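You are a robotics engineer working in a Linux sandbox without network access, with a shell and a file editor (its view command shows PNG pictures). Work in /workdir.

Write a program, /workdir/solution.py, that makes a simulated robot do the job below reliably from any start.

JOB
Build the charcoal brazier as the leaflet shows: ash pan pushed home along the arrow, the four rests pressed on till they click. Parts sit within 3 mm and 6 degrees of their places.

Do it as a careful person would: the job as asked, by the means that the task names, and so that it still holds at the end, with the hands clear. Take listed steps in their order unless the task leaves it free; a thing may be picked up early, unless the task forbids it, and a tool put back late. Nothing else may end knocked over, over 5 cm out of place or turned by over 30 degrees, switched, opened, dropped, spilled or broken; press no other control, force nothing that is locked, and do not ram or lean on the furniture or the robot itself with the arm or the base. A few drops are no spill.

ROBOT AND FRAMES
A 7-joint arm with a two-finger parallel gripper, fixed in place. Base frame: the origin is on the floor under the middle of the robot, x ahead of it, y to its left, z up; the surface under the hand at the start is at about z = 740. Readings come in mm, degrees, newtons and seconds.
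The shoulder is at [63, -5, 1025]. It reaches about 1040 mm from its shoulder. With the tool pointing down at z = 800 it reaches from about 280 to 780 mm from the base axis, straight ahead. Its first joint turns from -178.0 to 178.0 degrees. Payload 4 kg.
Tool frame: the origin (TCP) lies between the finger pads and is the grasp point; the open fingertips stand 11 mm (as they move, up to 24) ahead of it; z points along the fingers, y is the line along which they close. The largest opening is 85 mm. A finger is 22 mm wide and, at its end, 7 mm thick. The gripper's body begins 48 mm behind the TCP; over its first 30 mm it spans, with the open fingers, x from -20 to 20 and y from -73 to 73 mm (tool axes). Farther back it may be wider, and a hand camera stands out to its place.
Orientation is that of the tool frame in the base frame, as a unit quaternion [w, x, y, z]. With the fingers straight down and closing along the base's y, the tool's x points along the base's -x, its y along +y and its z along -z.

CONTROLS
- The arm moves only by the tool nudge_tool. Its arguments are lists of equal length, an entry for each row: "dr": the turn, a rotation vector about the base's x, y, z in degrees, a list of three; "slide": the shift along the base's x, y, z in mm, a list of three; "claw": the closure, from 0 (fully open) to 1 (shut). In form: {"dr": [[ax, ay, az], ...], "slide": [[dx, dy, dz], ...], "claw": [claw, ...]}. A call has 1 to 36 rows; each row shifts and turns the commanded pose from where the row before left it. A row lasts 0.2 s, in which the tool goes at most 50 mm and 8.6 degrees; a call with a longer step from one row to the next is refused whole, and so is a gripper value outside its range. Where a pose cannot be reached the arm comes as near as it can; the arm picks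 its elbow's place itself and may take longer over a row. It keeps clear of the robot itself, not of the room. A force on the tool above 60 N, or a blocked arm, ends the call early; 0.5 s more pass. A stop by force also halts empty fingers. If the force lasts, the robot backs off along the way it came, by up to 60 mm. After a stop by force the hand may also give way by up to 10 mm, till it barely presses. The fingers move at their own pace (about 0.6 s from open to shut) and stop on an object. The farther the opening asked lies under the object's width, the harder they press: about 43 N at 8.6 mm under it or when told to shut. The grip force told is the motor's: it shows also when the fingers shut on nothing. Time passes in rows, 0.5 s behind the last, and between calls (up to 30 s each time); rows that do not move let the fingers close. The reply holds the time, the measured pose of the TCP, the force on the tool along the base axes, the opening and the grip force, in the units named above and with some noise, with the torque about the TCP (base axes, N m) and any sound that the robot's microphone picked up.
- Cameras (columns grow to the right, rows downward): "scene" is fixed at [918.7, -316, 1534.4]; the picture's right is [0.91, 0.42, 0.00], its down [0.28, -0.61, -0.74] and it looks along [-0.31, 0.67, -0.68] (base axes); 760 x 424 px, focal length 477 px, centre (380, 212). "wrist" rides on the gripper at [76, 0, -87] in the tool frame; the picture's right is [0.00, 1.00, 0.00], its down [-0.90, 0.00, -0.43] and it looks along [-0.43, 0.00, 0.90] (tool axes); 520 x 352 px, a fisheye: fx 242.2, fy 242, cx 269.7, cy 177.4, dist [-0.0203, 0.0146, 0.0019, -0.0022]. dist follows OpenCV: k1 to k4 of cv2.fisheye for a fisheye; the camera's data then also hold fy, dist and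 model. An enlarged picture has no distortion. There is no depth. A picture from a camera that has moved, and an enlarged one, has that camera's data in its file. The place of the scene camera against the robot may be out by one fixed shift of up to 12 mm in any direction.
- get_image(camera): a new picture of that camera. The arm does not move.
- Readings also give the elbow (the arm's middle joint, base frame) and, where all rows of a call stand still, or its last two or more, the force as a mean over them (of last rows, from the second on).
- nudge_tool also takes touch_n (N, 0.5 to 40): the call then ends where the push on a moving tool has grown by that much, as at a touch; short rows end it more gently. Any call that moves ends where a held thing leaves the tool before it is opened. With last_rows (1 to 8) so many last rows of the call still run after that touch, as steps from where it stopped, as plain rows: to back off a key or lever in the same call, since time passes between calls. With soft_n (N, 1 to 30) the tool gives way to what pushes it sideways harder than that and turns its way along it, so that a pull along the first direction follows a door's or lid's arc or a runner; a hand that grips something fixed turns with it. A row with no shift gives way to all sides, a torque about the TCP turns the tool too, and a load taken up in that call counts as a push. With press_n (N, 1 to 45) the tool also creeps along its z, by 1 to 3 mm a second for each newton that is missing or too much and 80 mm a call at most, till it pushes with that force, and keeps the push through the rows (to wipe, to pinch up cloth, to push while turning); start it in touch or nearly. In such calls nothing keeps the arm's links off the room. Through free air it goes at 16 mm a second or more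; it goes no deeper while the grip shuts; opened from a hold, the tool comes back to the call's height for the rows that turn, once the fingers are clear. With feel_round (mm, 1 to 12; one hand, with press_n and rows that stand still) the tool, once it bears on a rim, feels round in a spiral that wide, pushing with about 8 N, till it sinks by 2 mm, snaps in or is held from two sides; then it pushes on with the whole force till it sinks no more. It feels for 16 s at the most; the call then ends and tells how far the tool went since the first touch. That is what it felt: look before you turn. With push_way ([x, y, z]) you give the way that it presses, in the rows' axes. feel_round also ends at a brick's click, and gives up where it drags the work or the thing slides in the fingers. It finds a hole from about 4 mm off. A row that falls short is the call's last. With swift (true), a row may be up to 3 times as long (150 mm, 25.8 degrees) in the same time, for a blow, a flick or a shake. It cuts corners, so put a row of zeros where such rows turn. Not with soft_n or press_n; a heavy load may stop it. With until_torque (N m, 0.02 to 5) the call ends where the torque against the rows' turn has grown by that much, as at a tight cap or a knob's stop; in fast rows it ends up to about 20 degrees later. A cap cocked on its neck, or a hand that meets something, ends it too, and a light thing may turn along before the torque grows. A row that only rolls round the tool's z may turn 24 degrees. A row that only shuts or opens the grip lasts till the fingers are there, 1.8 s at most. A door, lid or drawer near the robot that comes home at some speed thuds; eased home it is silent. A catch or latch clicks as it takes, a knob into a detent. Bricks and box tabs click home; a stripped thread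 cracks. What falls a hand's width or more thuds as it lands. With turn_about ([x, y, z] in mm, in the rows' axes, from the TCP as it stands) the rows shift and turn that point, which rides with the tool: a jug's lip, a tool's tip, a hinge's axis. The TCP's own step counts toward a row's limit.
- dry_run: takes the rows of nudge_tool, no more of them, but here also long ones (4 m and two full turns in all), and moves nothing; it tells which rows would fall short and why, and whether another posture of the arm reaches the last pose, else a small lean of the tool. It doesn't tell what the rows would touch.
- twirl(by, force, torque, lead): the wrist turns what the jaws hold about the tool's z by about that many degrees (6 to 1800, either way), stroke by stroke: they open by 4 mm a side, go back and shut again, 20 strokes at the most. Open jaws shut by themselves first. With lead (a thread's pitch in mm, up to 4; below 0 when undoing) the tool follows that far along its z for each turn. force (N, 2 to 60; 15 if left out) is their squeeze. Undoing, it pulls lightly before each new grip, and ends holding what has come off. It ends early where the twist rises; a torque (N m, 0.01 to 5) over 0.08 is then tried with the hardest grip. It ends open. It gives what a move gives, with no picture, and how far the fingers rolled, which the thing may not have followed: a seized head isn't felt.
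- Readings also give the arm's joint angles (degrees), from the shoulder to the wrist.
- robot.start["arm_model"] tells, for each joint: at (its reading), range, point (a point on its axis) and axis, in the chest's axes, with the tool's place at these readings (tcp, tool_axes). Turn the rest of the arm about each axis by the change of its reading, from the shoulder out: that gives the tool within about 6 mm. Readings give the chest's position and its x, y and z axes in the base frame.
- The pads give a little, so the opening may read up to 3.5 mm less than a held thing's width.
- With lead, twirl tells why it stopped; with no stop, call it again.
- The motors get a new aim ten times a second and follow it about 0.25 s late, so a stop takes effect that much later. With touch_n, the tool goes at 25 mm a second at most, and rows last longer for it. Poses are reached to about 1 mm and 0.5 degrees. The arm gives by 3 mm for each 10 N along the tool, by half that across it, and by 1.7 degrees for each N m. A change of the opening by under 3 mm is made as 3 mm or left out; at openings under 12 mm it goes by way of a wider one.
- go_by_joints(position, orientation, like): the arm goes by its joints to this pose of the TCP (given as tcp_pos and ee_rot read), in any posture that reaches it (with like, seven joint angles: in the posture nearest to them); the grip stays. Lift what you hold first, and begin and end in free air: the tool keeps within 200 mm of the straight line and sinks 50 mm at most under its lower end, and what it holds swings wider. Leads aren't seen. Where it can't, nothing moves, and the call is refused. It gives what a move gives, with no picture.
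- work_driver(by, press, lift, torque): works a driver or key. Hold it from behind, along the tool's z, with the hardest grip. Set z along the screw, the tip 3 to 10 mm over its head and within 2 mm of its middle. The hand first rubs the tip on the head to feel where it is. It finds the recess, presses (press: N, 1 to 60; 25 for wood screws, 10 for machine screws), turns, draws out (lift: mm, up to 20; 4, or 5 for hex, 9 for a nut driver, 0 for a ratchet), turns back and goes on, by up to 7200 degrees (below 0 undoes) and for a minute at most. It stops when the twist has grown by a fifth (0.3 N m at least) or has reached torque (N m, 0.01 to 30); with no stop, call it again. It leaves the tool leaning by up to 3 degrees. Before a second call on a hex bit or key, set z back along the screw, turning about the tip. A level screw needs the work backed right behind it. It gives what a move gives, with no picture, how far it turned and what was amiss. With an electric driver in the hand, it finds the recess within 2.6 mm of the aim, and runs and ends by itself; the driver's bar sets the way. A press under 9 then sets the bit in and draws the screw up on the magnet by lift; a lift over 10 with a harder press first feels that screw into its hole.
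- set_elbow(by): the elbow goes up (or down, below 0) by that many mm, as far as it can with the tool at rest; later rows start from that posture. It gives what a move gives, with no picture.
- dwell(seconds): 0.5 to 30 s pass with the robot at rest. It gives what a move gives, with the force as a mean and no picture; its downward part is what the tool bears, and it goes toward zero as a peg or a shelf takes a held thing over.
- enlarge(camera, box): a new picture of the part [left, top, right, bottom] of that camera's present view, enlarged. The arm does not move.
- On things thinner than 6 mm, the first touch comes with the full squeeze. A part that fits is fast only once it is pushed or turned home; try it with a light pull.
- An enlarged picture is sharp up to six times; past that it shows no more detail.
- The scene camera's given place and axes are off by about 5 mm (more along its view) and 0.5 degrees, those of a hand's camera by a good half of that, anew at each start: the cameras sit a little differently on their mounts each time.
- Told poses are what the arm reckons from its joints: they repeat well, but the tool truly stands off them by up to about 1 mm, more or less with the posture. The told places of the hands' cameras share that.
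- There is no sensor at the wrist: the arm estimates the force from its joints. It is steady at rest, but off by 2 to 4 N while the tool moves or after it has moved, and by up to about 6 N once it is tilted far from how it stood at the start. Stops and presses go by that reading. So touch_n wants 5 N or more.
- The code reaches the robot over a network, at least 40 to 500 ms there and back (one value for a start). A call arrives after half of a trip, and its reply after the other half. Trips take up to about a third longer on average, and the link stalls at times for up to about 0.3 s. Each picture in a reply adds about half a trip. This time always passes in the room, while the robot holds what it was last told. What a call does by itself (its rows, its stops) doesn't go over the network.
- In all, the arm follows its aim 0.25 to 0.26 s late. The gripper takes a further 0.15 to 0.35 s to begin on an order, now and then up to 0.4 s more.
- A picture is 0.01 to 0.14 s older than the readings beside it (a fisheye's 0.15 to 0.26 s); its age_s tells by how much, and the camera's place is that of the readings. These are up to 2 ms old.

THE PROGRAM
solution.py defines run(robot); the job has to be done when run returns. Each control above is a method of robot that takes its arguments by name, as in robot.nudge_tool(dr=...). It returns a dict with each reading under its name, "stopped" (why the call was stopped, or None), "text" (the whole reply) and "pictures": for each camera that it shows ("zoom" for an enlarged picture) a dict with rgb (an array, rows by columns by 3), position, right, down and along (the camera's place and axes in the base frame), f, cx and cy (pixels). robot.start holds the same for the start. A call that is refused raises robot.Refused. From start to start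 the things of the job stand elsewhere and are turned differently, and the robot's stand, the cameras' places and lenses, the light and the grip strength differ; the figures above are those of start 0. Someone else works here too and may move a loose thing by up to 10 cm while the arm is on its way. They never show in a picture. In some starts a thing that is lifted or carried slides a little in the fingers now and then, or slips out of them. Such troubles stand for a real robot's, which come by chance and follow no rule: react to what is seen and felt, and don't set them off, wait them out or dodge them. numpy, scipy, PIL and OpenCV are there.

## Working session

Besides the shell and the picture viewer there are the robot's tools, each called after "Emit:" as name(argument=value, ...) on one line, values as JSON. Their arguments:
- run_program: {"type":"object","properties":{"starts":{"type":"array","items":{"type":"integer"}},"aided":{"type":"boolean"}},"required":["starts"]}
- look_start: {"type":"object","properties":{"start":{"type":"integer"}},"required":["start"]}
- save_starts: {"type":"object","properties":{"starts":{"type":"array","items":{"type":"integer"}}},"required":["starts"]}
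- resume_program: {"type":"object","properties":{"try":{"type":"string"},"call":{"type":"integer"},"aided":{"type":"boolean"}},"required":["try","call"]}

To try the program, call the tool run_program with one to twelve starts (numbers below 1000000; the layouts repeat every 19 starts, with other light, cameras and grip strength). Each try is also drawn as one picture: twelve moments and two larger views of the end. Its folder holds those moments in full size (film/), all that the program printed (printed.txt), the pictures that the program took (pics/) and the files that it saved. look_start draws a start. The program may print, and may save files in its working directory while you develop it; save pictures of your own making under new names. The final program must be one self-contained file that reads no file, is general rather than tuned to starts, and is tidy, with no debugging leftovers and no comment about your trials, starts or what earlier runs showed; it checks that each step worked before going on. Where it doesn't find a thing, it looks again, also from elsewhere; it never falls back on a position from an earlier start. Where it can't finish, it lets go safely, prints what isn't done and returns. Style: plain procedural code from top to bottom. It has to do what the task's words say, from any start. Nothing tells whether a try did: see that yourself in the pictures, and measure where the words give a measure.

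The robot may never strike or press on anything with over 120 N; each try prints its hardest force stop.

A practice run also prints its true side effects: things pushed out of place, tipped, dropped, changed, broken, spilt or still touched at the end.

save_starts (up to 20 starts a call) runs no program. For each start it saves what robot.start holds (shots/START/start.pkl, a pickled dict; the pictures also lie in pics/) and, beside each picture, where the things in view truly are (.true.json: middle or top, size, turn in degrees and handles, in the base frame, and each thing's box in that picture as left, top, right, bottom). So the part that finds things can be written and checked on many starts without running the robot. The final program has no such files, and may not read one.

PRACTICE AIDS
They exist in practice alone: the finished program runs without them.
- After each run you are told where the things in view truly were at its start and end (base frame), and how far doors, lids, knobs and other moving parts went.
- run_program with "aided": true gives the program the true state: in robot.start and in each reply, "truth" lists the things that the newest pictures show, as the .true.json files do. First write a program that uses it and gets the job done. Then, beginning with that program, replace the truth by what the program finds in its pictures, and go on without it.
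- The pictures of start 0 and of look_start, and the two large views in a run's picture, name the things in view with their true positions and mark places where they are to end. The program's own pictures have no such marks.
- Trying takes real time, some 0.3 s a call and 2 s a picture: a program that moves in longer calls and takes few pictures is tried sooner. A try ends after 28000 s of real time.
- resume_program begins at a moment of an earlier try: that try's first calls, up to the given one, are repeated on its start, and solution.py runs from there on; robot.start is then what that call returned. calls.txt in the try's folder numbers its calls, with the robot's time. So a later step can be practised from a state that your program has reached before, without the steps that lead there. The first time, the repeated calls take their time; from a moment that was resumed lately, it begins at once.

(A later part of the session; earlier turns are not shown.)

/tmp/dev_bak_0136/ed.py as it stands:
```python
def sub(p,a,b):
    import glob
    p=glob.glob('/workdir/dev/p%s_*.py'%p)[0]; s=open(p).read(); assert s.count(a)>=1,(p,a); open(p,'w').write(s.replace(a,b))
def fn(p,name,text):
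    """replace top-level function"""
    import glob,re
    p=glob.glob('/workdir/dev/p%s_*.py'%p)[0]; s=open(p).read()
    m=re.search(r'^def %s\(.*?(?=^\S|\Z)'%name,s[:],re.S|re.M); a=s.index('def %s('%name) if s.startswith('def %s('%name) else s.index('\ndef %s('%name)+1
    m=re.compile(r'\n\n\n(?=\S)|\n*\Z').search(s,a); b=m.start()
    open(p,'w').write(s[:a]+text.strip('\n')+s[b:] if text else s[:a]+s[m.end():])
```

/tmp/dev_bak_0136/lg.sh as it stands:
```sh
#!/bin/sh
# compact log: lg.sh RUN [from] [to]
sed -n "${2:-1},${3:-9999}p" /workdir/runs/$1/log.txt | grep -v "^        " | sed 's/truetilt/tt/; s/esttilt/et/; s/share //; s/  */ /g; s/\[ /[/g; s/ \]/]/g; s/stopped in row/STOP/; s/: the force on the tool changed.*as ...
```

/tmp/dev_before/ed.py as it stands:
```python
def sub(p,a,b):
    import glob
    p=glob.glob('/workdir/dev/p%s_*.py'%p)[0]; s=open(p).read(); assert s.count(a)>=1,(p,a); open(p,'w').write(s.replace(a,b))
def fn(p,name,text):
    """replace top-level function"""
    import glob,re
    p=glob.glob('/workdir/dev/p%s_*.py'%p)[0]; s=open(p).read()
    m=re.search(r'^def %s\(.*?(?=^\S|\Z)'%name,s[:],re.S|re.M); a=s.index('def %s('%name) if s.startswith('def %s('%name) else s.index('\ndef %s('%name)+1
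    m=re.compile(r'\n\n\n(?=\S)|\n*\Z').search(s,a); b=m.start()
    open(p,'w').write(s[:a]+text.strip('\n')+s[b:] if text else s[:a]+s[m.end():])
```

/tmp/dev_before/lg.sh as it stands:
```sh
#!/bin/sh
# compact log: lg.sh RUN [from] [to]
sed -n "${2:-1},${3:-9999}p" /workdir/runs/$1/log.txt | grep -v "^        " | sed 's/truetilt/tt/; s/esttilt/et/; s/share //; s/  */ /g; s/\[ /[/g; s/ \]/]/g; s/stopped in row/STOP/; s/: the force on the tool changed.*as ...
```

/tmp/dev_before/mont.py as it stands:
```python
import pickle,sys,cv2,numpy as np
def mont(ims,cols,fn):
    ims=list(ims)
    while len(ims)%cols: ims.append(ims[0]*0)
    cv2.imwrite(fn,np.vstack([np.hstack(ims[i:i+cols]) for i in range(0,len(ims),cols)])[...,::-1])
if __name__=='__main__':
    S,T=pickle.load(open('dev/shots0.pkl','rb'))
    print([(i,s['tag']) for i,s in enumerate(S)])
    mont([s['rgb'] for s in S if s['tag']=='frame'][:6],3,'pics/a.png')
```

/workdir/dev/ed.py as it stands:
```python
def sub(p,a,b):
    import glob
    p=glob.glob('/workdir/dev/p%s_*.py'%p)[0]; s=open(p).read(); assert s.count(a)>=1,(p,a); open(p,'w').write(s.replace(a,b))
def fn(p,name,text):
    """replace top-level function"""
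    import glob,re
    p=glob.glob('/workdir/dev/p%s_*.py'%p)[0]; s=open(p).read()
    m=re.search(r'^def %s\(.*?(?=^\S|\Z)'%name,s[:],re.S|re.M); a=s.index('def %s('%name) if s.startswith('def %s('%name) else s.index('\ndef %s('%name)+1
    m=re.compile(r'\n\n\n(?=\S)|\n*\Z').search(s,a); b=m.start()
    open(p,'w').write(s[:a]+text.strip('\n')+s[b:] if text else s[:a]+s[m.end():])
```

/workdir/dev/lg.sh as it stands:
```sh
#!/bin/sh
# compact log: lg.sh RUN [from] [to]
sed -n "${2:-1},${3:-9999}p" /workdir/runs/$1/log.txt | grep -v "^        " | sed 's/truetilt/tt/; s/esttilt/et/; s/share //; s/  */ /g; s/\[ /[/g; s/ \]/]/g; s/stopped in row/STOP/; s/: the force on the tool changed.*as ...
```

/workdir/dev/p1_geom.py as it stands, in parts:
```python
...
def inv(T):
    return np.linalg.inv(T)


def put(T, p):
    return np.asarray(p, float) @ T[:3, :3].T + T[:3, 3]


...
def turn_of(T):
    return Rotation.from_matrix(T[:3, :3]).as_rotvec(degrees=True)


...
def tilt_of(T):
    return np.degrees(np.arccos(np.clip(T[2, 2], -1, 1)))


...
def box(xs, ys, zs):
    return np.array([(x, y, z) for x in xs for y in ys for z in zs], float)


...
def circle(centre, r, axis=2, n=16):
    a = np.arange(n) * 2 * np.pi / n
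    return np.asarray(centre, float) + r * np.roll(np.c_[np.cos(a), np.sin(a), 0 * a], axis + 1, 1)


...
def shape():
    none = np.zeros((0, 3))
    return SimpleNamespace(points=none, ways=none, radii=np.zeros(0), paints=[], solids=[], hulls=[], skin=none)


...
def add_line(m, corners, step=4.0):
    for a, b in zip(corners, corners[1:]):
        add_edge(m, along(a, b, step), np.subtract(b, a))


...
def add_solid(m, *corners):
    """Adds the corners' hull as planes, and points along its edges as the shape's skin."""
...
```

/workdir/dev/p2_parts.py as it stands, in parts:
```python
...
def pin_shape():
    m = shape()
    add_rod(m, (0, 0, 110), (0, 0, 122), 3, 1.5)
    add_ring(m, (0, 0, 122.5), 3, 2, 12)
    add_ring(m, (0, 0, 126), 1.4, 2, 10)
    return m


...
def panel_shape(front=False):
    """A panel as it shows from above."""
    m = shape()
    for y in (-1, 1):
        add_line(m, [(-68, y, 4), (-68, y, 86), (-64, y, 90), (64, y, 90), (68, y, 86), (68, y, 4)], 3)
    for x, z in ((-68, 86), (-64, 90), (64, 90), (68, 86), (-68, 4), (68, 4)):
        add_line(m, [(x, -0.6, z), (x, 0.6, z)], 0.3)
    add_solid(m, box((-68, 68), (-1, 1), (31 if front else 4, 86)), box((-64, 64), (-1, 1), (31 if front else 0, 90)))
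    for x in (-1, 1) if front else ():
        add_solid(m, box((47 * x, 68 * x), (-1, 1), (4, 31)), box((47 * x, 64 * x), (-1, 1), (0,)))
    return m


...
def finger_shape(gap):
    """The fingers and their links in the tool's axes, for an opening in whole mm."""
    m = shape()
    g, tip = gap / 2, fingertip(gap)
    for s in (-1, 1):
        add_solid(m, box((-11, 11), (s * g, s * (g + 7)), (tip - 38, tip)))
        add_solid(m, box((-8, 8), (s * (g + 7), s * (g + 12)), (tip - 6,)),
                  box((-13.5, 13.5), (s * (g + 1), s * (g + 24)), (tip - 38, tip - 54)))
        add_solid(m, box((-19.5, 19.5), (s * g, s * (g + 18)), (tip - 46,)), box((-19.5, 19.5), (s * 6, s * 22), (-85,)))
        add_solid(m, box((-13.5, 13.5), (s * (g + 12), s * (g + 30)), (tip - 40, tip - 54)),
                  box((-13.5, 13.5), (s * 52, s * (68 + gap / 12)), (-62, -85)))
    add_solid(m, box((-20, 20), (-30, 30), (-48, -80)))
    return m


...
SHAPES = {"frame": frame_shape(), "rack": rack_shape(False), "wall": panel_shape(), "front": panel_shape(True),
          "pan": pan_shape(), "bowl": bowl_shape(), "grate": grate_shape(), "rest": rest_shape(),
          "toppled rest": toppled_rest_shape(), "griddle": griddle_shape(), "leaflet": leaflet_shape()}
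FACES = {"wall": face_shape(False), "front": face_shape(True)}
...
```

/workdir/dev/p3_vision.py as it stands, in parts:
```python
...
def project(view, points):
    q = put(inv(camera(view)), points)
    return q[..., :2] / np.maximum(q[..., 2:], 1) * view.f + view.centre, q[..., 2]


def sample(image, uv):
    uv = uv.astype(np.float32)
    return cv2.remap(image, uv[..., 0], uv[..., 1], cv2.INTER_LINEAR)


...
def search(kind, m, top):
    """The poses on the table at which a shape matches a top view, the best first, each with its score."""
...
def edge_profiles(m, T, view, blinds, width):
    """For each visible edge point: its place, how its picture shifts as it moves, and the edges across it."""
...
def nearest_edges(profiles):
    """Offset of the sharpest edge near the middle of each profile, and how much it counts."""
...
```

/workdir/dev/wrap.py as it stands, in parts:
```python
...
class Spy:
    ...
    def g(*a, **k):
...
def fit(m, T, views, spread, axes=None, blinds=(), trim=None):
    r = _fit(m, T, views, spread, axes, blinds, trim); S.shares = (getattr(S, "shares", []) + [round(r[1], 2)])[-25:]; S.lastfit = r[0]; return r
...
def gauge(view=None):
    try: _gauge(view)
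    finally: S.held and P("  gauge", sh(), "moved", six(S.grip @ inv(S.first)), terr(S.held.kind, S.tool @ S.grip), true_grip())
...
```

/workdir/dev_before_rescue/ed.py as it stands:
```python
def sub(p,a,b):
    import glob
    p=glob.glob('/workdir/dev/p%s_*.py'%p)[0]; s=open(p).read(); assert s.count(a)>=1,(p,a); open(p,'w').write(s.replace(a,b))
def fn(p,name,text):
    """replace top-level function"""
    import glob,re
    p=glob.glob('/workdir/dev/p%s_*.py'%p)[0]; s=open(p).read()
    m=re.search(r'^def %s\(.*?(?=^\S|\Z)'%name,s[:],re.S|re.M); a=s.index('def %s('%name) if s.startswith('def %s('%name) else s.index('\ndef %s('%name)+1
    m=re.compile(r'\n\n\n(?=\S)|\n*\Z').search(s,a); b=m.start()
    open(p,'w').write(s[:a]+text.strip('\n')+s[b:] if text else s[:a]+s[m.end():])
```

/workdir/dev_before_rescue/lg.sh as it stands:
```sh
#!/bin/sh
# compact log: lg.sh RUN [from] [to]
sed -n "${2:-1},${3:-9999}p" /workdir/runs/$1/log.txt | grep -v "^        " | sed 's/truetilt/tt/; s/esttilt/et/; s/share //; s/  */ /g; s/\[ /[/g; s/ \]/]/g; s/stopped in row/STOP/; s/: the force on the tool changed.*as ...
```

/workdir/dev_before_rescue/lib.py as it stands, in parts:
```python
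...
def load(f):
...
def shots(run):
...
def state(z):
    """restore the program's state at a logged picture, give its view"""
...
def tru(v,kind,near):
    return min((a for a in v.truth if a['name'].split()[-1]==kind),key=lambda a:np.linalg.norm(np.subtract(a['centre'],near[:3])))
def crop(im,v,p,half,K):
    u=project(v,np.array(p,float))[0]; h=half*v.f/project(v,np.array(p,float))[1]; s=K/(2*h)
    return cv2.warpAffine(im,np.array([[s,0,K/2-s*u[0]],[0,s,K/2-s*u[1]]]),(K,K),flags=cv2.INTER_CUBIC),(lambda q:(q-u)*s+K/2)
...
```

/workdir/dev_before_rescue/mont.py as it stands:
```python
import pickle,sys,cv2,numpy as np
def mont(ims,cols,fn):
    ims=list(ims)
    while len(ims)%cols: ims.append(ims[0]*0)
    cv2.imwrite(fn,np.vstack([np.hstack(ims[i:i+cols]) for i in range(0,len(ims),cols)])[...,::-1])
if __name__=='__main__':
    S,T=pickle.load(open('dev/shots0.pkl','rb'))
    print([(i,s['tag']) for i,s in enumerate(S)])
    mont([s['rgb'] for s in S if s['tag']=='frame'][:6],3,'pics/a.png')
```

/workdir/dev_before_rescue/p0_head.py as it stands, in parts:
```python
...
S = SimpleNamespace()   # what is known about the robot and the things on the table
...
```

```bash
cd /workdir; dev/lg.sh 044_start71 | awk '$1>=262 && $1<=400' | cut -c1-175; echo; dev/lg.sh 044_start73 | awk '$1>=505 && $1<=625' | cut -c1-175
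```

```text
 262 confirm front True pic30 [0.95] err [1.6 2.4 -0.] yaw -0.0 tt 2 et 0.0
 263 #155 rows 9 tcp [166.6 421.4 832.2] F [-1. 0.9 0.4] gap 22.0 touch 13.0 
 266 feel short 0.3
 267 grasp front True gap 2.0 lean 0 j1-az -6 j2 33 j7 53 F 34
 270 gauge pic31 [0.62, 0.82] moved [-1.5 0.9 17. -1.7 0. -0.1] err [3. 1.3 -15.7] yaw 0.1 tt 0 et 1.6 TRUEoff [-0.2 -1. 1.3]
 270 line_up #159
 278 confirm frame True pic32 [0.91] err [1.2 0.1 -2.] yaw -0.1 tt 0 et 0.0
 280 gauge pic33 [0.55, 0.54] moved [-2.4 1. 17.5 -2.2 -0.1 -0.] err [-0.9 -2.9 -16.4] yaw -0.6 tt 1 et 0.8 TRUEoff [-1.5 -0.8 1.1]
 283 #169 rows 25 tcp [416.1 390.5 932.7] F [0.6 2. -0.8] gap 2.0 touch 13.0 STOP 13 touch much 
 286 feel short 76.3
 286 line_up #169
 289 confirm frame True pic34 [0.89] err [1.5 -0.1 -2.] yaw -0.0 tt 0 et 0.0
 292 gauge pic35 [0.52, 0.57] moved [-1.3 1. 17.4 -2.2 0.1 0.] err [0.5 -2.6 -16.3] yaw -0.2 tt 2 et 0.2 TRUEoff [-1.6 -0.7 1.2]
 293 #178 rows 25 tcp [414.4 390.6 933.5] F [-0.7 0. 1.1] gap 2.0 touch 13.0 STOP 12 touch much 
 296 feel short 77.1
 296 line_up #178
 300 confirm frame True pic36 [0.92] err [1.1 0.1 -2.] yaw -0.1 tt 0 et 0.0
 302 gauge pic37 [0.57, 0.6] moved [-2.4 1. 16.6 -2.2 0.3 -0.] err [-1. -2.3 -16.3] yaw -0.2 tt 2 et 0.3 TRUEoff [-1.3 -0.5 0.4]
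 303 #187 rows 25 tcp [416. 390.8 933.] F [0.1 2.9 0.7] gap 2.0 touch 13.0 STOP 12 touch much 
 306 feel short 77.5
 306 !! install #187 the front does not go into its place
 306 recover #187
 306 put_in_rack #187
 313 confirm rack True pic38 [0.98] -
 315 gauge pic39 [0.84, 0.86] moved [-0.7 1. 16.6 -1.9 -0.1 -0.1] err [2.1 1.1 -15.9] yaw 0.1 tt 2 et 0.7 TRUEoff [-0.3 -0.7 0.8]
 318 #195 rows 8 tcp [166.1 422.8 852.4] F [-1.5 2.2 10.1] gap 2.0 touch 13.0 
 320 feel short 4.8
 325 install ======== front #198
 334 confirm front True pic40 [0.98] err [2.1 3.1 0.] yaw -0.1 tt 4 et 0.0
 335 #205 rows 9 tcp [167.6 421.6 832.4] F [0. 1.7 1.3] gap 22.0 touch 13.0 
 338 feel short 0.5
 339 grasp front True gap 2.0 lean 0 j1-az 17 j2 34 j7 -102 F 34
 342 gauge pic41 [0.63, 0.65] moved [2. 0. 0.2 0.4 0.1 0.2] err [1.1 0.2 -0.1] yaw -0.4 tt 0 et 0.1 TRUEoff [1.5 0.7 0.1]
 342 line_up #209
 348 confirm frame True pic42 [0.91] err [1.1 -0.1 -2.] yaw -0.1 tt 0 et 0.0
 350 gauge pic43 [0.68, 0.68] moved [2. -0. 0.4 0.1 0.2 0.] err [0.9 0.1 0.1] yaw 0.0 tt 0 et 0.3 TRUEoff [1.3 -0. 0.5]
 351 #218 rows 25 tcp [410.8 391.1 842.5] F [-2.4 -0.2 8.3] gap 2.0 touch 13.0 
 357 feel short 3.5
 365 confirm frame True pic44 [0.9] err [1. -0.1 -2.] yaw -0.1 tt 0 et 0.0
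 365 sits True pic44 [0.76] off [-0. 0.1 1. 0. -0. 0.] | err [0.6 -0.2 1.] yaw -0.0 tt 0 et 0.0
 365 install ======== pan #224
 368 confirm frame True pic45 [0.87] err [1.7 0. -2.] yaw 0.1 tt 0 et 0.0
 368 confirm grate True pic45 [0.9] err [2.2 -0.1 -0.] yaw 0.3 tt 0 et 0.0
 368 confirm rest True pic45 [0.63] err [1.3 0.2 -1.3] yaw -0.0 tt 0 et 0.0
 373 confirm pan True pic46 [0.93] err [0.9 0.2 0.5] yaw -0.6 tt 0 et 0.0
 373 confirm grate True pic46 [0.85] err [2. -1.5 -0.] yaw -0.2 tt 0 et 0.0
 373 confirm rest True pic46 [0.9] err [1.2 -1.1 -1.2] yaw 0.0 tt 0 et 0.0
 380 spot pan False pic47 [] err [0.9 0.2 0.5] yaw -0.6 tt 0 et 0.0
 380 seek #235
 386 spot pan True pic48 [0.95, 0.66, 0.52] err [1.7 0.3 0.5] yaw -0.5 tt 0 et 0.0
 386 grasp pan False gap 22.0 lean 8 j1-az 27 j2 19 j7 -65 F 0
 386 install ======== pan #239
 391 confirm frame True pic49 [0.85] err [1.7 0.4 -2.] yaw 0.0 tt 0 et 0.0
 391 confirm rest True pic49 [0.7] err [1.6 0.1 -1.3] yaw -0.0 tt 0 et 0.0
 395 confirm griddle True pic50 [0.74] err [1.1 -0.3 -0.4] yaw -0.2 tt 0 et 0.0
 395 confirm pan True pic50 [0.94] err [1.2 0.9 0.5] yaw -0.5 tt 0 et 0.0
 395 confirm grate True pic50 [0.84] err [1.8 -0.6 -0.] yaw -0.4 tt 0 et 0.0
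 395 confirm rest True pic50 [0.88] err [1.7 -0.1 -1.2] yaw 0.0 tt 0 et 0.0

 506 confirm griddle True pic55 [0.72] err [-0.4 0.4 -0.3] yaw 0.8 tt 0 et 0.0
 506 confirm grate True pic55 [0.94] err [-0.4 0. -0.] yaw 0.3 tt 0 et 0.0
 514 spot grate True pic56 [0.48] err [6.8 9.7 -0.] yaw 0.3 tt 0 et 0.0
 514 grasp grate False gap 38.1 lean 12 j1-az 4 j2 58 j7 50 F 0
 514 install ======== grate #269
 520 confirm frame True pic57 [0.65] err [-0.7 1.5 -2.] yaw 0.1 tt 0 et 0.0
 520 confirm griddle True pic57 [0.72] err [-0.1 0.5 -0.3] yaw 0.9 tt 0 et 0.0
 520 confirm grate True pic57 [0.73] err [6.1 9.8 -0.] yaw 0.2 tt 0 et 0.0
 528 spot grate True pic58 [0.46, 0.47] err [6.4 9.5 -0.] yaw 0.4 tt 0 et 0.0
 530 #280 rows 8 tcp [724. 249.2 774.1] F [-0.4 0.5 2.3] gap 38.1 touch 13.0 
 532 feel short -0.6
 534 grasp grate True gap 15.5 lean 12 j1-az 3 j2 63 j7 49 F 23
 536 gauge pic59 [0.35, 0.49] moved [0. 0. 0. 0. 0. 0.] err [6.6 9.7 0.2] yaw -0.2 tt 0 et 0.2 TRUEoff [-11.5 -0.2 -2.3]
 536 !! install #284 the grate has slid too far in the fingers
 536 recover #284
 536 set_down #284
 543 #288 rows 10 tcp [723.8 248.7 774.5] F [-1.6 -0.1 2.3] gap 15.5 touch 13.0 
 546 feel short 0.9
 552 install ======== grate #291
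 555 confirm frame True pic60 [0.67] err [-0.4 1.3 -2.] yaw -0.1 tt 0 et 0.0
 555 confirm griddle True pic60 [0.69] err [0.4 0. -0.3] yaw 1.5 tt 0 et 0.0
 555 confirm grate True pic60 [0.73] err [6.6 10.2 -0.] yaw -0.2 tt 0 et 0.0
 564 spot grate False pic61 [] err [68.6 -26.8 -0.] yaw -0.2 tt 0 et 0.0
 564 seek #299
 570 spot grate True pic62 [0.95] err [0.2 0.3 -0.] yaw 0.2 tt 0 et 0.0
 570 grasp grate False gap 38.1 lean 12 j1-az 9 j2 44 j7 -8 F 0
 570 install ======== grate #303
 574 confirm frame True pic63 [0.66] err [0.1 1.5 -2.] yaw -0.0 tt 0 et 0.0
 574 confirm griddle True pic63 [0.77] err [0.8 0.2 -0.3] yaw 0.9 tt 0 et 0.0
 574 confirm grate True pic63 [0.93] err [0.6 0.6 -0.] yaw 0.1 tt 0 et 0.0
 583 spot grate True pic64 [0.64, 0.63] err [-0.2 0. -0.] yaw 0.0 tt 0 et 0.0
 585 #313 rows 8 tcp [655.9 277.6 772.7] F [-1.4 1. 0.7] gap 38.1 touch 13.0 
 588 feel short -0.4
 590 grasp grate True gap 15.9 lean 0 j1-az 11 j2 65 j7 -42 F 22
 593 gauge pic65 [0.72, 0.71] moved [-0.5 0.4 1.8 0.1 0.8 0.3] err [-0.9 -0.3 -1.4] yaw 0.1 tt 0 et 0.4 TRUEoff [0.2 -0.4 0.4]
 593 line_up #317
 601 confirm frame True pic66 [0.6] err [-0.3 1.8 -2.] yaw 0.0 tt 0 et 0.0
 605 gauge pic67 [0.7, 0.69] moved [-0.5 -0.1 1.5 -0.6 1.1 0.3] err [0.1 -0.2 -0.7] yaw 0.2 tt 1 et 0.5 TRUEoff [-0.1 -0.1 0.8]
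 607 #326 rows 12 tcp [534.4 411. 853.3] F [-0.2 0.5 -0.7] gap 15.9 touch 13.0 
 610 feel short -1.4
 612 gauge pic68 [0.78, 0.78] moved [0.8 -0.1 0.2 -0.2 0.7 0.4] err [-0.3 0.8 0.3] yaw 0.1 tt 1 et 0.2 TRUEoff [0.4 0.5 0.5]
 612 confirm frame True pic68 [0.62] err [-0.3 1.8 -2.] yaw 0.0 tt 0 et 0.0
 614 #330 rows 5 tcp [534.3 410.8 837.1] F [-3.3 -1.6 5.6] gap 15.9 touch 13.0 
 615 feel short 4.1
 623 confirm frame True pic69 [0.73] err [-0.3 2.1 -2.] yaw 0.0 tt 0 et 0.0
 623 sits True pic69 [0.95] off [-0.6 -0.4 0.9 -0.1 0.1 -0.1] | err [0.3 0.3 -0.1] yaw -0.0 tt 0 et 0.1
 623 install ======== rest #336
```

```bash
cd /workdir; cat dev/lib.py dev/strip.py; python dev/strip.py 044_start71 "[31,33,47]" 520; cp /tmp/m.png /tmp/m1.png; python dev/strip.py 044_start73 "[56,57,59]" 520
```

```text
import pickle,glob,sys,time,json
src=''.join(open(f).read() for f in sorted(glob.glob('/workdir/dev/p[0-9]_*.py')))
exec(compile(src,'SRC','exec'))
sys.path.insert(0,'/workdir/dev')
from mont import mont
np.set_printoptions(precision=2,suppress=True,linewidth=200)
FINGER_SOLIDS=9
SURVEYS=sorted(glob.glob('/workdir/runs/01[12]_start*/survey.pkl'),key=lambda f:int(f.split('start')[1].split('/')[0]))
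def load(f):
    n=int(f.split('start')[1].split('/')[0]); shots=pickle.load(open(f,'rb')); S.mount=mount_of(shots[0],shots[0]['tool']); V=[]; truth=[]
    for z in shots:
        S.tool=z['tool']; S.gap=z['gap']; v=view_of(z); v.rgb=z['rgb']; V.append(v)
        for t in z['truth']:
            if not any(np.linalg.norm(np.subtract(t['centre'],u['centre']))<5 for u in truth): truth.append(t)
    T={}
    for t in truth: T.setdefault(t['name'].split()[-1],[]).append(flat(*t['centre'][:2],740,t['yaw']))
    p=np.mean([t[:3,3] for t in T['front']+T['wall']],0); T['rack']=[flat(*p,yaw_of(T['front'][0]))]
    return n,V,T
def draw(m,T,v,blinds=(),im=None):
    im=v.rgb.copy() if im is None else im
    P,pull,prof=edge_profiles(m,T,v,blinds,3)
    if len(P):
        o,w=nearest_edges(prof)
        for q,oo,ww in zip(project(v,P)[0],o,w): cv2.circle(im,tuple((q*16).astype(int)),12,(0,255,0) if ww>.3 and abs(oo)<1 else (255,0,255),-1,cv2.LINE_AA,4)
    return im
def err(P,G,k): 
    D=inv(G)@P; return np.r_[P[:3,3]-G[:3,3],wrap(yaw_of(D),PERIOD[k] or 1e-3)]
def shots(run):
    Z=pickle.load(open(glob.glob('/workdir/runs/%s/shots.pkl'%run)[0],'rb'))
    if 'mount' not in Z[0]:
        S.mount=mount_of(Z[0],Z[0]['tool'])
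        for z in Z: z['mount']=S.mount
        V=[state(z) for z in Z[5:8]]; T=Z[8]['things'][0][2]
        T,_=fit(SHAPES['frame'],T,V,(3,3,0,0,0,2),trim=(3.5,3.5,3.5,.3,.3,.3)); T,sh=fit(SHAPES['frame'],T,V,(1,1,0,0,0,.5),trim=(1,1,1,.2,.2,.2))
        print('recal',run,T[:2,3],sh,S.mount[:3,3])
        for z in Z: z['mount']=S.mount
    return Z
def state(z):
    """restore the program's state at a logged picture, give its view"""
    z=dict(z,rgb=cv2.imdecode(z['rgb'],1)); S.tool,S.gap,S.mount,S.grip=z['tool'],z['gap'],z['mount'],z['grip']; S.things=[]; S.held=S.frame=S.rack=None
    for k,st,T,site in z['things']:
        t=add_thing(k,T,st); t.site=site
        if k=='frame': S.frame=t
        if k=='rack': S.rack=t
    if z['held']: S.held=min((t for t in S.things if t.kind==z['held'] and t.state!='built'),key=lambda t:np.linalg.norm((t.pose-S.tool@S.grip)[:2,3]))
    v=view_of(z); v.rgb=z['rgb']; v.truth=z['truth']; return v
_s=pickle.load(open('/workdir/shots/0/start.pkl','rb')); S.clicked=False; S.held=None; note(_s); S.lens=_s['pictures']['wrist']
def tru(v,kind,near):
    return min((a for a in v.truth if a['name'].split()[-1]==kind),key=lambda a:np.linalg.norm(np.subtract(a['centre'],near[:3])))
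def crop(im,v,p,half,K):
    u=project(v,np.array(p,float))[0]; h=half*v.f/project(v,np.array(p,float))[1]; s=K/(2*h)
    return cv2.warpAffine(im,np.array([[s,0,K/2-s*u[0]],[0,s,K/2-s*u[1]]]),(K,K),flags=cv2.INTER_CUBIC),(lambda q:(q-u)*s+K/2)
def overlay(m,T,v,half,K=520,blinds=(),c=None):
    im,f=crop(v.rgb,v,put(T,m.points.mean(0) if c is None else c),half,K); P,pull,prof=edge_profiles(m,T,v,blinds,3)
    if len(P):
        o,w=nearest_edges(prof)
        for q,oo,ww in zip(f(project(v,P)[0]),o,w): cv2.circle(im,tuple((q*16).astype(int)),20,(0,255,0) if ww>.3 and abs(oo)<1 else (255,0,255),-1,cv2.LINE_AA,4)
    return im
import sys,pickle,cv2,numpy as np,glob
Z=pickle.load(open(glob.glob('/workdir/runs/%s*/shots.pkl'%sys.argv[1])[0],'rb')); idx=eval(sys.argv[2]) if len(sys.argv)>2 else range(len(Z)); K=int(sys.argv[3]) if len(sys.argv)>3 else 400
ims=[]
for i in idx:
    im=cv2.imdecode(Z[i]['rgb'],1)[...,::-1]; s=K/max(im.shape[:2]); im=cv2.resize(im,None,fx=s,fy=s,interpolation=cv2.INTER_AREA); o=np.zeros((K,K,3),np.uint8); o[:im.shape[0],:im.shape[1]]=im[:K,:K]; cv2.putText(o,str(i),(3,18),0,.6,(0,0,255),2); ims.append(o)
n=min(len(ims),1600//K); ims+=[ims[0]*0]*(-len(ims)%n); cv2.imwrite('/tmp/m.png',np.vstack([np.hstack(ims[k:k+n]) for k in range(0,len(ims),n)]))
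```

View /tmp/m1.png

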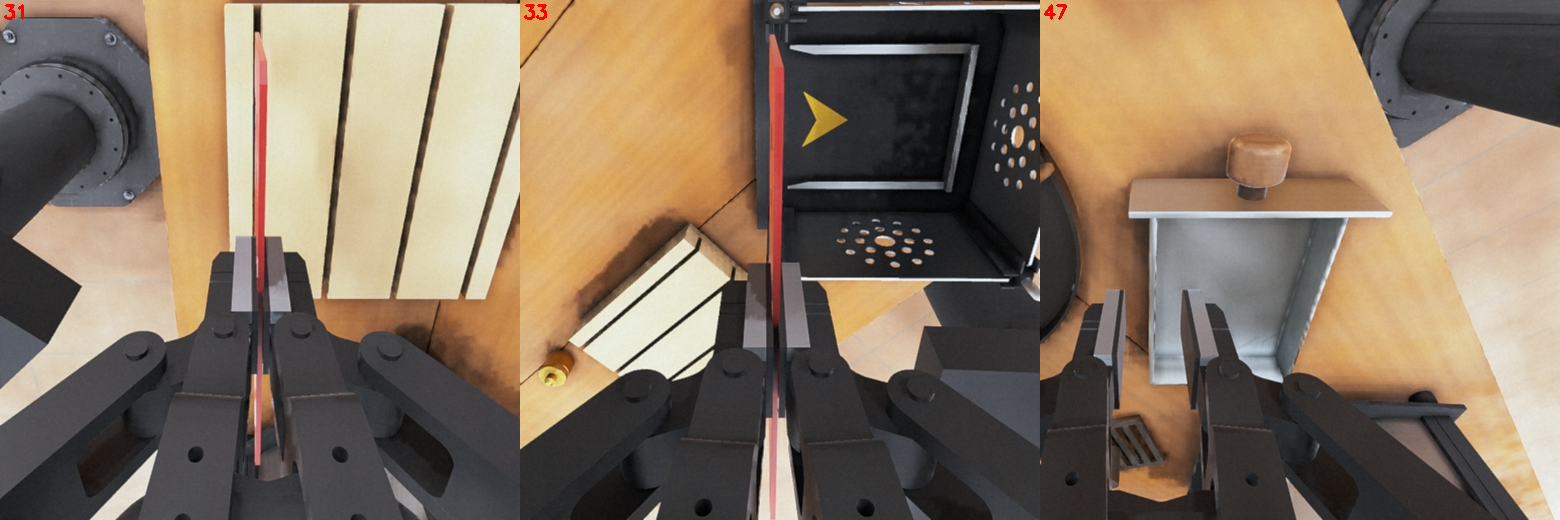

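View /tmp/m.png

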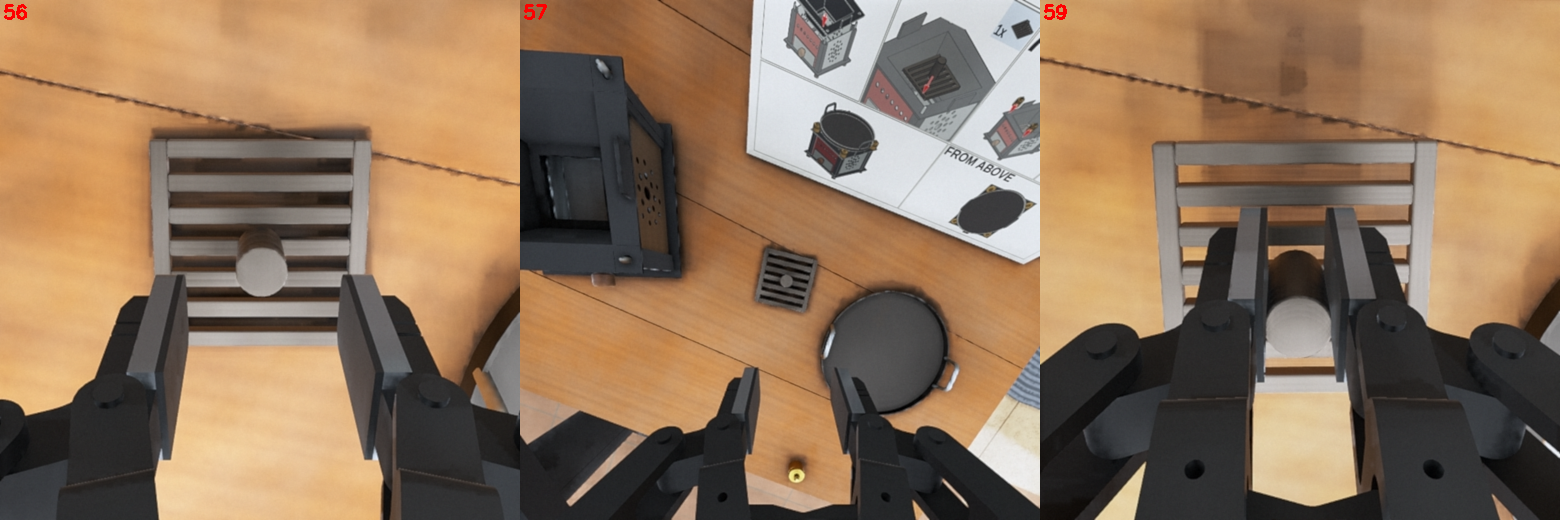

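```bash
cd /workdir; ls runs | tr '\n' ' '; cat > dev/coll.py <<'EOF'
"""collect gauge pictures (with truth) from aided runs -> dev/gauges.pkl ; hover pictures -> dev/hovers.pkl"""
exec(open('/workdir/dev/lib.py').read())
import re,os
G=[];H=[]
for d in sorted(glob.glob('runs/0[2-9]*')):
    if not os.path.exists(d+'/shots.pkl') or not os.path.exists(d+'/log.txt') or int(d[5:8])<21: continue
    Z=pickle.load(open(d+'/shots.pkl','rb'))
    if not Z or 'mount' not in Z[0]: continue
    L=open(d+'/log.txt').read().split('\n'); first=None
    for i,l in enumerate(L):
        if re.search(r'grasp \w+( rest)? True|close_on',l): first=None
        m=re.search(r' gauge pic(\d+)',l)
        if m:
            z=Z[int(m[1])]
            if first is None: first=z['grip']
            if z['truth'] and z['held']: G.append(dict(z,taken=first,name='%s:%s'%(d[5:],m[1])))
        m=re.search(r' spot (\w+) (True|False) pic(\d+)',l)
        if m and any(re.search(r'grasp ',x) for x in L[i+1:i+5]) and 'seek' not in L[i-1]:
            z=Z[int(m[3])]
            if z['truth']: H.append(dict(z,kind=m[1],name='%s:%s'%(d[5:],m[3])))
pickle.dump(G,open('dev/gauges.pkl','wb')); pickle.dump(H,open('dev/hovers.pkl','wb'))
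from collections import Counter
print(Counter(g['held'] for g in G),Counter(h['kind'] for h in H))
EOF
export OMP_NUM_THREADS=1; python dev/coll.py; ls -la dev/gauges.pkl dev/hovers.pkl
```

```text
002_start0 003_start2 004_start2 005_start0 006_start8 007_start8 008_start4 009_start19 009_start24 010_start19 010_start24 011_start20 011_start28 012_start19 012_start21 012_start22 012_start23 012_start24 012_start26 012_start29 012_start30 012_start31 012_start32 012_start33 012_start34 013_start4 013_start8 014_start8 015_start40 015_start42 016_start40 016_start42 017_start40 018_start38 018_start39 018_start41 018_start43 018_start44 018_start45 019_start39 020_start45 021_start45 022_start38 022_start42 022_start45 022_start46 022_start47 022_start48 022_start49 022_start50 023_start38 023_start50 023_start51 023_start52 023_start53 023_start54 023_start55 023_start56 024_start51 025_start51 026_start51 027_start51 028_start51 029_start57 029_start58 029_start59 029_start60 029_start61 029_start62 029_start63 029_start64 029_start65 029_start66 029_start67 029_start68 030_start61 031_start62 032_start62 033_start62 034_start62 035_start66 036_start66 037_start58 038_start64 039_start64 040_start51 041_start51 042_start45 043_start46 044_start69 044_start70 044_start71 044_start72 044_start73 044_start74 044_start75 044_start76 Counter({'rest': 201, 'wall': 177, 'pan': 78, 'grate': 69, 'bowl': 62, 'front': 60, 'griddle': 48}) Counter({'rest': 121, 'bowl': 40, 'pan': 39, 'grate': 30, 'griddle': 29, 'frame': 29})
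-rw-r--r-- 1 agent agent 265862883 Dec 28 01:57 dev/gauges.pkl
-rw-r--r-- 1 agent agent 104119513 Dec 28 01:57 dev/hovers.pkl
```

```bash
cd /workdir; cat > dev/t_gauge.py <<'EOF'
exec(open('/workdir/dev/lib.py').read())
G=[g for g in pickle.load(open('dev/gauges.pkl','rb')) if g['held'] in sys.argv[1].split(',')]
if len(sys.argv)>2: exec(open(sys.argv[2]).read())
E=[]
for z in G:
    v=state(z); S.taken=z['taken']; m=SHAPES[S.held.kind]; k=S.held.kind
    T0=S.tool@S.taken; a=tru(v,k,put(T0,m.middle)); off=(a['centre']-put(T0,m.middle))@S.tool[:3,:3]
    if np.linalg.norm(off)>25: continue
    try: gauge(v); ok=1
    except Trouble: ok=0
    T=S.tool@S.grip; e=(put(T,m.middle)-a['centre'])@S.tool[:3,:3]; D=S.grip@inv(z['taken'])
    E.append(e)
    if not ok or (abs(e)>(2.5,2.2,3)).any(): print(z['name'],k,ok,'true off',off,'err',e,'turn',turn_of(D),'tilt',a.get('tilt'),'est %.1f'%tilt_of(T))
E=np.array(E); print(len(E),'mean',E.mean(0),'sd',E.std(0),'95%',np.percentile(abs(E),95,axis=0))
EOF
export OMP_NUM_THREADS=1; python dev/t_gauge.py wall,front
```

```text
022_start42:17 wall 1 true off [0.81 0.46 0.2 ] err [-1.32 -0.02 11.04] turn [ 0.37  0.23 -0.01] tilt 0 est 0.4
022_start42:27 front 1 true off [1.1  0.62 0.2 ] err [-2.02  1.37 14.34] turn [-1.39  0.07 -0.02] tilt 0 est 1.6
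022_start45:21 wall 1 true off [1.33 0.15 0.01] err [-0.83  1.41 10.34] turn [-1.44 -0.01  0.02] tilt 0 est 1.1
022_start50:14 wall 1 true off [-1.05  0.11  5.8 ] err [ 0.29  0.2  -3.42] turn [-0.14  0.05 -0.38] tilt 0 est 0.3
023_start50:31 front 1 true off [-0.35  0.48  5.7 ] err [ 0.81 -0.16 -3.6 ] turn [-0.16  0.05 -0.23] tilt 0 est 0.3
023_start50:33 front 1 true off [ 0.3  -0.12  5.6 ] err [ 0.1   0.64 -3.44] turn [-0.43 -0.13 -0.21] tilt 0 est 0.7
023_start52:30 wall 1 true off [-0.09  0.55  5.21] err [ 0.13 -0.97 -3.31] turn [ 0.43 -0.14  0.07] tilt 0 est 0.2
029_start64:22 wall 1 true off [0.62 1.56 5.6 ] err [-2.   -2.62 -6.59] turn [0.38 0.01 0.18] tilt 4 est 0.8
035_start66:8 front 1 true off [0.65 1.68 5.77] err [ 0.9  0.7 -5.4] turn [-1.84 -0.28  0.37] tilt 89 est 89.9
036_start66:9 front 1 true off [-1.14  0.16  7.01] err [-0.13  0.03 -6.1 ] turn [-0.02 -0.02  0.05] tilt 91 est 90.3
044_start71:28 wall 1 true off [-0.07 -1.01  0.19] err [-1.83  2.88  9.73] turn [-1.63 -0.   -0.08] tilt 2 est 3.3
044_start71:31 front 1 true off [-0.15 -0.97  1.31] err [-1.1   2.99 13.33] turn [-1.69 -0.04 -0.15] tilt 0 est 1.6
044_start71:39 front 1 true off [-0.25 -0.67  0.77] err [-0.43  2.75 14.3 ] turn [-1.69 -0.08 -0.12] tilt 2 est 0.8
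044_start73:27 front 1 true off [-0.06  0.42  0.2 ] err [-0.39  1.   16.83] turn [-0.45 -0.02 -0.16] tilt 0 est 0.1
044_start73:29 front 1 true off [ 0.51 -0.09  0.21] err [-0.81  0.13  8.08] turn [0.62 0.23 0.06] tilt 1 est 1.5
044_start74:37 front 1 true off [-0.46 -0.29  0.9 ] err [-0.66  0.16 11.06] turn [-0.12 -0.01 -0.26] tilt 0 est 0.5
044_start75:9 wall 1 true off [ 0.2  -0.11  0.1 ] err [-1.   -0.28 10.6 ] turn [0.03 0.17 0.06] tilt 0 est 0.2
237 mean [0.12 0.03 0.9 ] sd [0.55 0.69 2.69] 95% [1.12 1.26 5.54]
```

```bash
cd /workdir; cat > /tmp/t.py <<'EOF'
exec(open('/workdir/dev/lib.py').read())
G={g['name']:g for g in pickle.load(open('dev/gauges.pkl','rb'))}
ims=[]
for n in ('044_start71:31','044_start75:9','023_start50:31','044_start73:27'):
    z=G[n]; v=state(z); S.taken=z['taken']; m=SHAPES[S.held.kind]; T0=S.tool@S.taken
    A,sa=fit(m,T0,[v],(1.5,.7,1.5,1,.3,1),axes=S.tool); B,sb=fit(m,T0,[v],(5,1,6,3,.2,3),axes=S.tool); print(n,sa,sb,v.f,v.size)
    col=[]
    for c in ((64,0,88),(-64,0,90)):
        if put(S.taken,c)[0]*put(S.taken,(64,0,88))[0]*np.sign(put(S.taken,(64,0,88))[0])>0: pass
        row=[]
        for T in (A,B):
            im,f=crop(v.rgb,v,put(T0,c),16,200); P,pull,prof=edge_profiles(m,T,v,(),3); o,w=nearest_edges(prof)
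            for q,oo,ww in zip(f(project(v,P)[0]),o,w): cv2.circle(im,tuple((q*16).astype(int)),16,(0,255,0) if ww>.3 and abs(oo)<1 else (0,0,255),-1,cv2.LINE_AA,4)
            row.append(im)
        col.append(np.hstack([crop(v.rgb,v,put(T0,c),16,200)[0]]+row))
    ims.append(np.hstack(col))
cv2.imwrite('/tmp/m.png',np.vstack(ims)[...,::-1])
EOF
python /tmp/t.py
```

```text
044_start71:31 0.576501190662384 0.8039161562919617 398.1 [520 520]
044_start75:9 0.8163179755210876 0.9209415912628174 405.7 [520 520]
023_start50:31 0.819649875164032 0.8973003029823303 400.8 [520 520]
044_start73:27 0.7296735644340515 0.841400146484375 403.1 [520 520]
```

View /tmp/m.png

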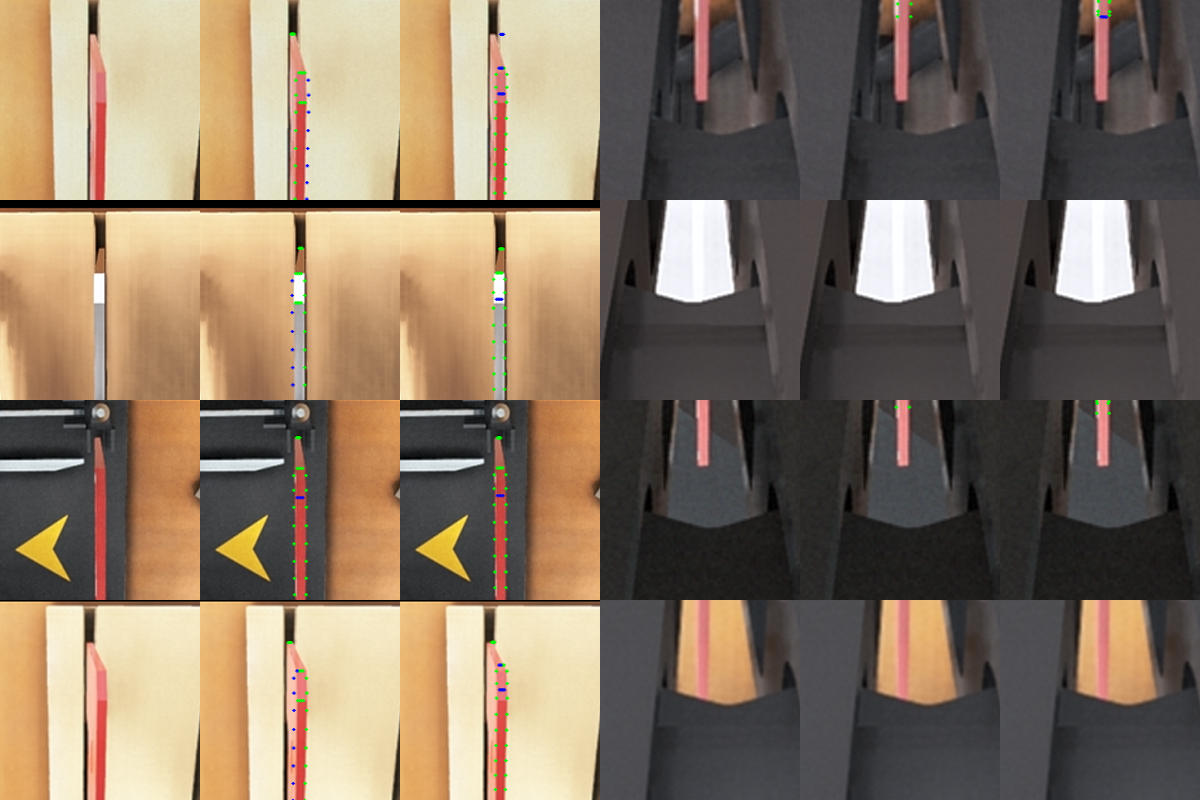

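```bash
cd /workdir; cat > /tmp/t.py <<'EOF'
exec(open('/workdir/dev/lib.py').read())
G=[g for g in pickle.load(open('dev/gauges.pkl','rb')) if g['held'] in FACES]
W={'wall':[],'front':[]}; ends=[]
for z in G:
    v=state(z); k=S.held.kind; m=SHAPES[k]; T0=S.tool@z['taken']; a=tru(v,k,put(T0,m.middle)); off=(a['centre']-put(T0,m.middle))@S.tool[:3,:3]
    if abs(off[2])>1.2 or a.get('tilt',0)>6: continue
    T,sh=fit(m,T0,[v],(1.5,.7,.3,1,.3,1),axes=S.tool)
    s=np.sign((inv(S.tool)@T)[0,0]); ws=[]
    for x in (25,35,45,55):
        ys=np.arange(-2.5,2.5,.02); uv=project(v,put(T,np.c_[s*x+0*ys,ys,90+0*ys]))[0]; t=sample(v.tone,uv[None])[0]; g=np.linalg.norm(t[8:]-t[:-8],axis=1); y=ys[4:-4]
        l=y[y<0][np.argmax((g*np.exp(-(y+.9)**2))[y<0])]; r=y[y>0][np.argmax((g*np.exp(-(y-.9)**2))[y>0])]; ws.append(r-l)
    W[k].append(np.median(ws))
for k in W: print(k,len(W[k]),np.percentile(W[k],[10,25,50,75,90]))
# palm edge
ims=[]
for z in G[::20][:12]:
    v=state(z); im,f=crop(v.rgb,v,put(S.tool,(17,0,-48)),14,260)
    for x,zz,c in ((20,-48,(255,0,0)),(15,-48,(0,255,0)),(12,-48,(0,0,255))):
        for y in (-4,-2,0,2,4): cv2.circle(im,tuple(f(project(v,put(S.tool,(x,y,zz)))[0]).astype(int)),2,c,-1)
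    ims.append(im)
cv2.imwrite('/tmp/m.png',np.vstack([np.hstack(ims[:6]),np.hstack(ims[6:12])])[...,::-1])
EOF
python /tmp/t.py
```

```text
wall 164 [1.68 1.74 1.82 1.97 2.14]
front 53 [1.71 1.8  1.97 2.23 2.41]
```

View /tmp/m.png

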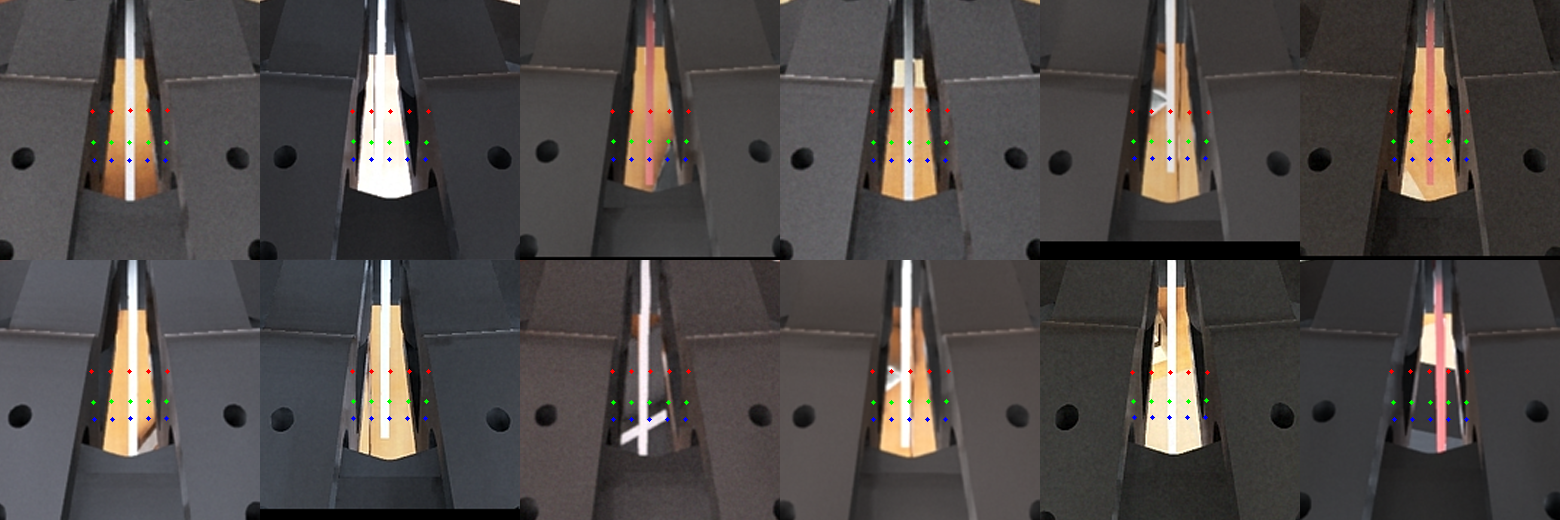

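```bash
cd /workdir; cat > /tmp/e.py <<'EOF'
exec(open('/workdir/dev/ed.py').read())
sub(2,'''    for y in (-1, 1):
        add_line(m, [(-68, y, 4)''','''    for y in (-0.9, 0.9):
        add_line(m, [(-68, y, 4)''')
sub(2,'box((-20, 20), (-30, 30), (-48, -80))','box((-20, 20), (-30, 30), (-55, -80))')
sub(2,'add_solid(m, box((-68, 68), (-1, 1), (31 if front else 4, 86)), box((-64, 64), (-1, 1), (31 if front else 0, 90)))','add_solid(m, box((-68, 68), faces, (31 if front else 4, 86)), box((-64, 64), faces, (31 if front else 0, 90)))')
sub(2,'add_solid(m, box((47 * x, 68 * x), (-1, 1), (4, 31)), box((47 * x, 64 * x), (-1, 1), (0,)))','add_solid(m, box((47 * x, 68 * x), faces, (4, 31)), box((47 * x, 64 * x), faces, (0,)))')
sub(2,'''    m = shape()
    for y in (-0.9, 0.9):''','''    m, faces = shape(), (-0.9, 0.9)
    for y in faces:''')
EOF
python /tmp/e.py; export OMP_NUM_THREADS=1; python dev/t_gauge.py wall,front
```

```text
022_start48:18 wall 1 true off [-0.11  0.4  12.9 ] err [ 1.15 -0.22 -9.91] turn [ 0.1  -0.4  -0.04] tilt 0 est 0.4
022_start50:14 wall 1 true off [-1.05  0.11  5.8 ] err [ 0.41  0.15 -4.72] turn [-0.07  0.02 -0.36] tilt 0 est 0.3
023_start50:31 front 1 true off [-0.35  0.48  5.7 ] err [ 0.95 -0.07 -5.15] turn [-0.31  0.02 -0.21] tilt 0 est 0.3
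023_start50:33 front 1 true off [ 0.3  -0.12  5.6 ] err [ 0.22  0.49 -4.82] turn [-0.23 -0.15 -0.23] tilt 0 est 0.5
023_start52:30 wall 1 true off [-0.09  0.55  5.21] err [ 0.2  -0.97 -4.56] turn [ 0.47 -0.17  0.  ] tilt 0 est 0.2
029_start64:22 wall 1 true off [0.62 1.56 5.6 ] err [-1.74 -2.66 -7.71] turn [0.38 0.04 0.22] tilt 4 est 0.8
035_start66:8 front 1 true off [0.65 1.68 5.77] err [ 1.02  0.64 -5.86] turn [-1.74 -0.31  0.64] tilt 89 est 90.2
036_start66:9 front 1 true off [-1.14  0.16  7.01] err [-0.23 -0.07 -6.01] turn [-0.03  0.03 -0.02] tilt 91 est 90.3
044_start71:23 wall 1 true off [ 0.59 -0.93  0.4 ] err [-0.2   2.35 -0.81] turn [-1.56 -0.15 -0.11] tilt 0 est 1.5
044_start71:28 wall 1 true off [-0.07 -1.01  0.19] err [-0.37  2.5  -0.34] turn [-1.61 -0.06 -0.08] tilt 2 est 3.2
237 mean [ 0.25  0.07 -0.62] sd [0.49 0.66 1.26] 95% [1.15 1.31 1.93]
```

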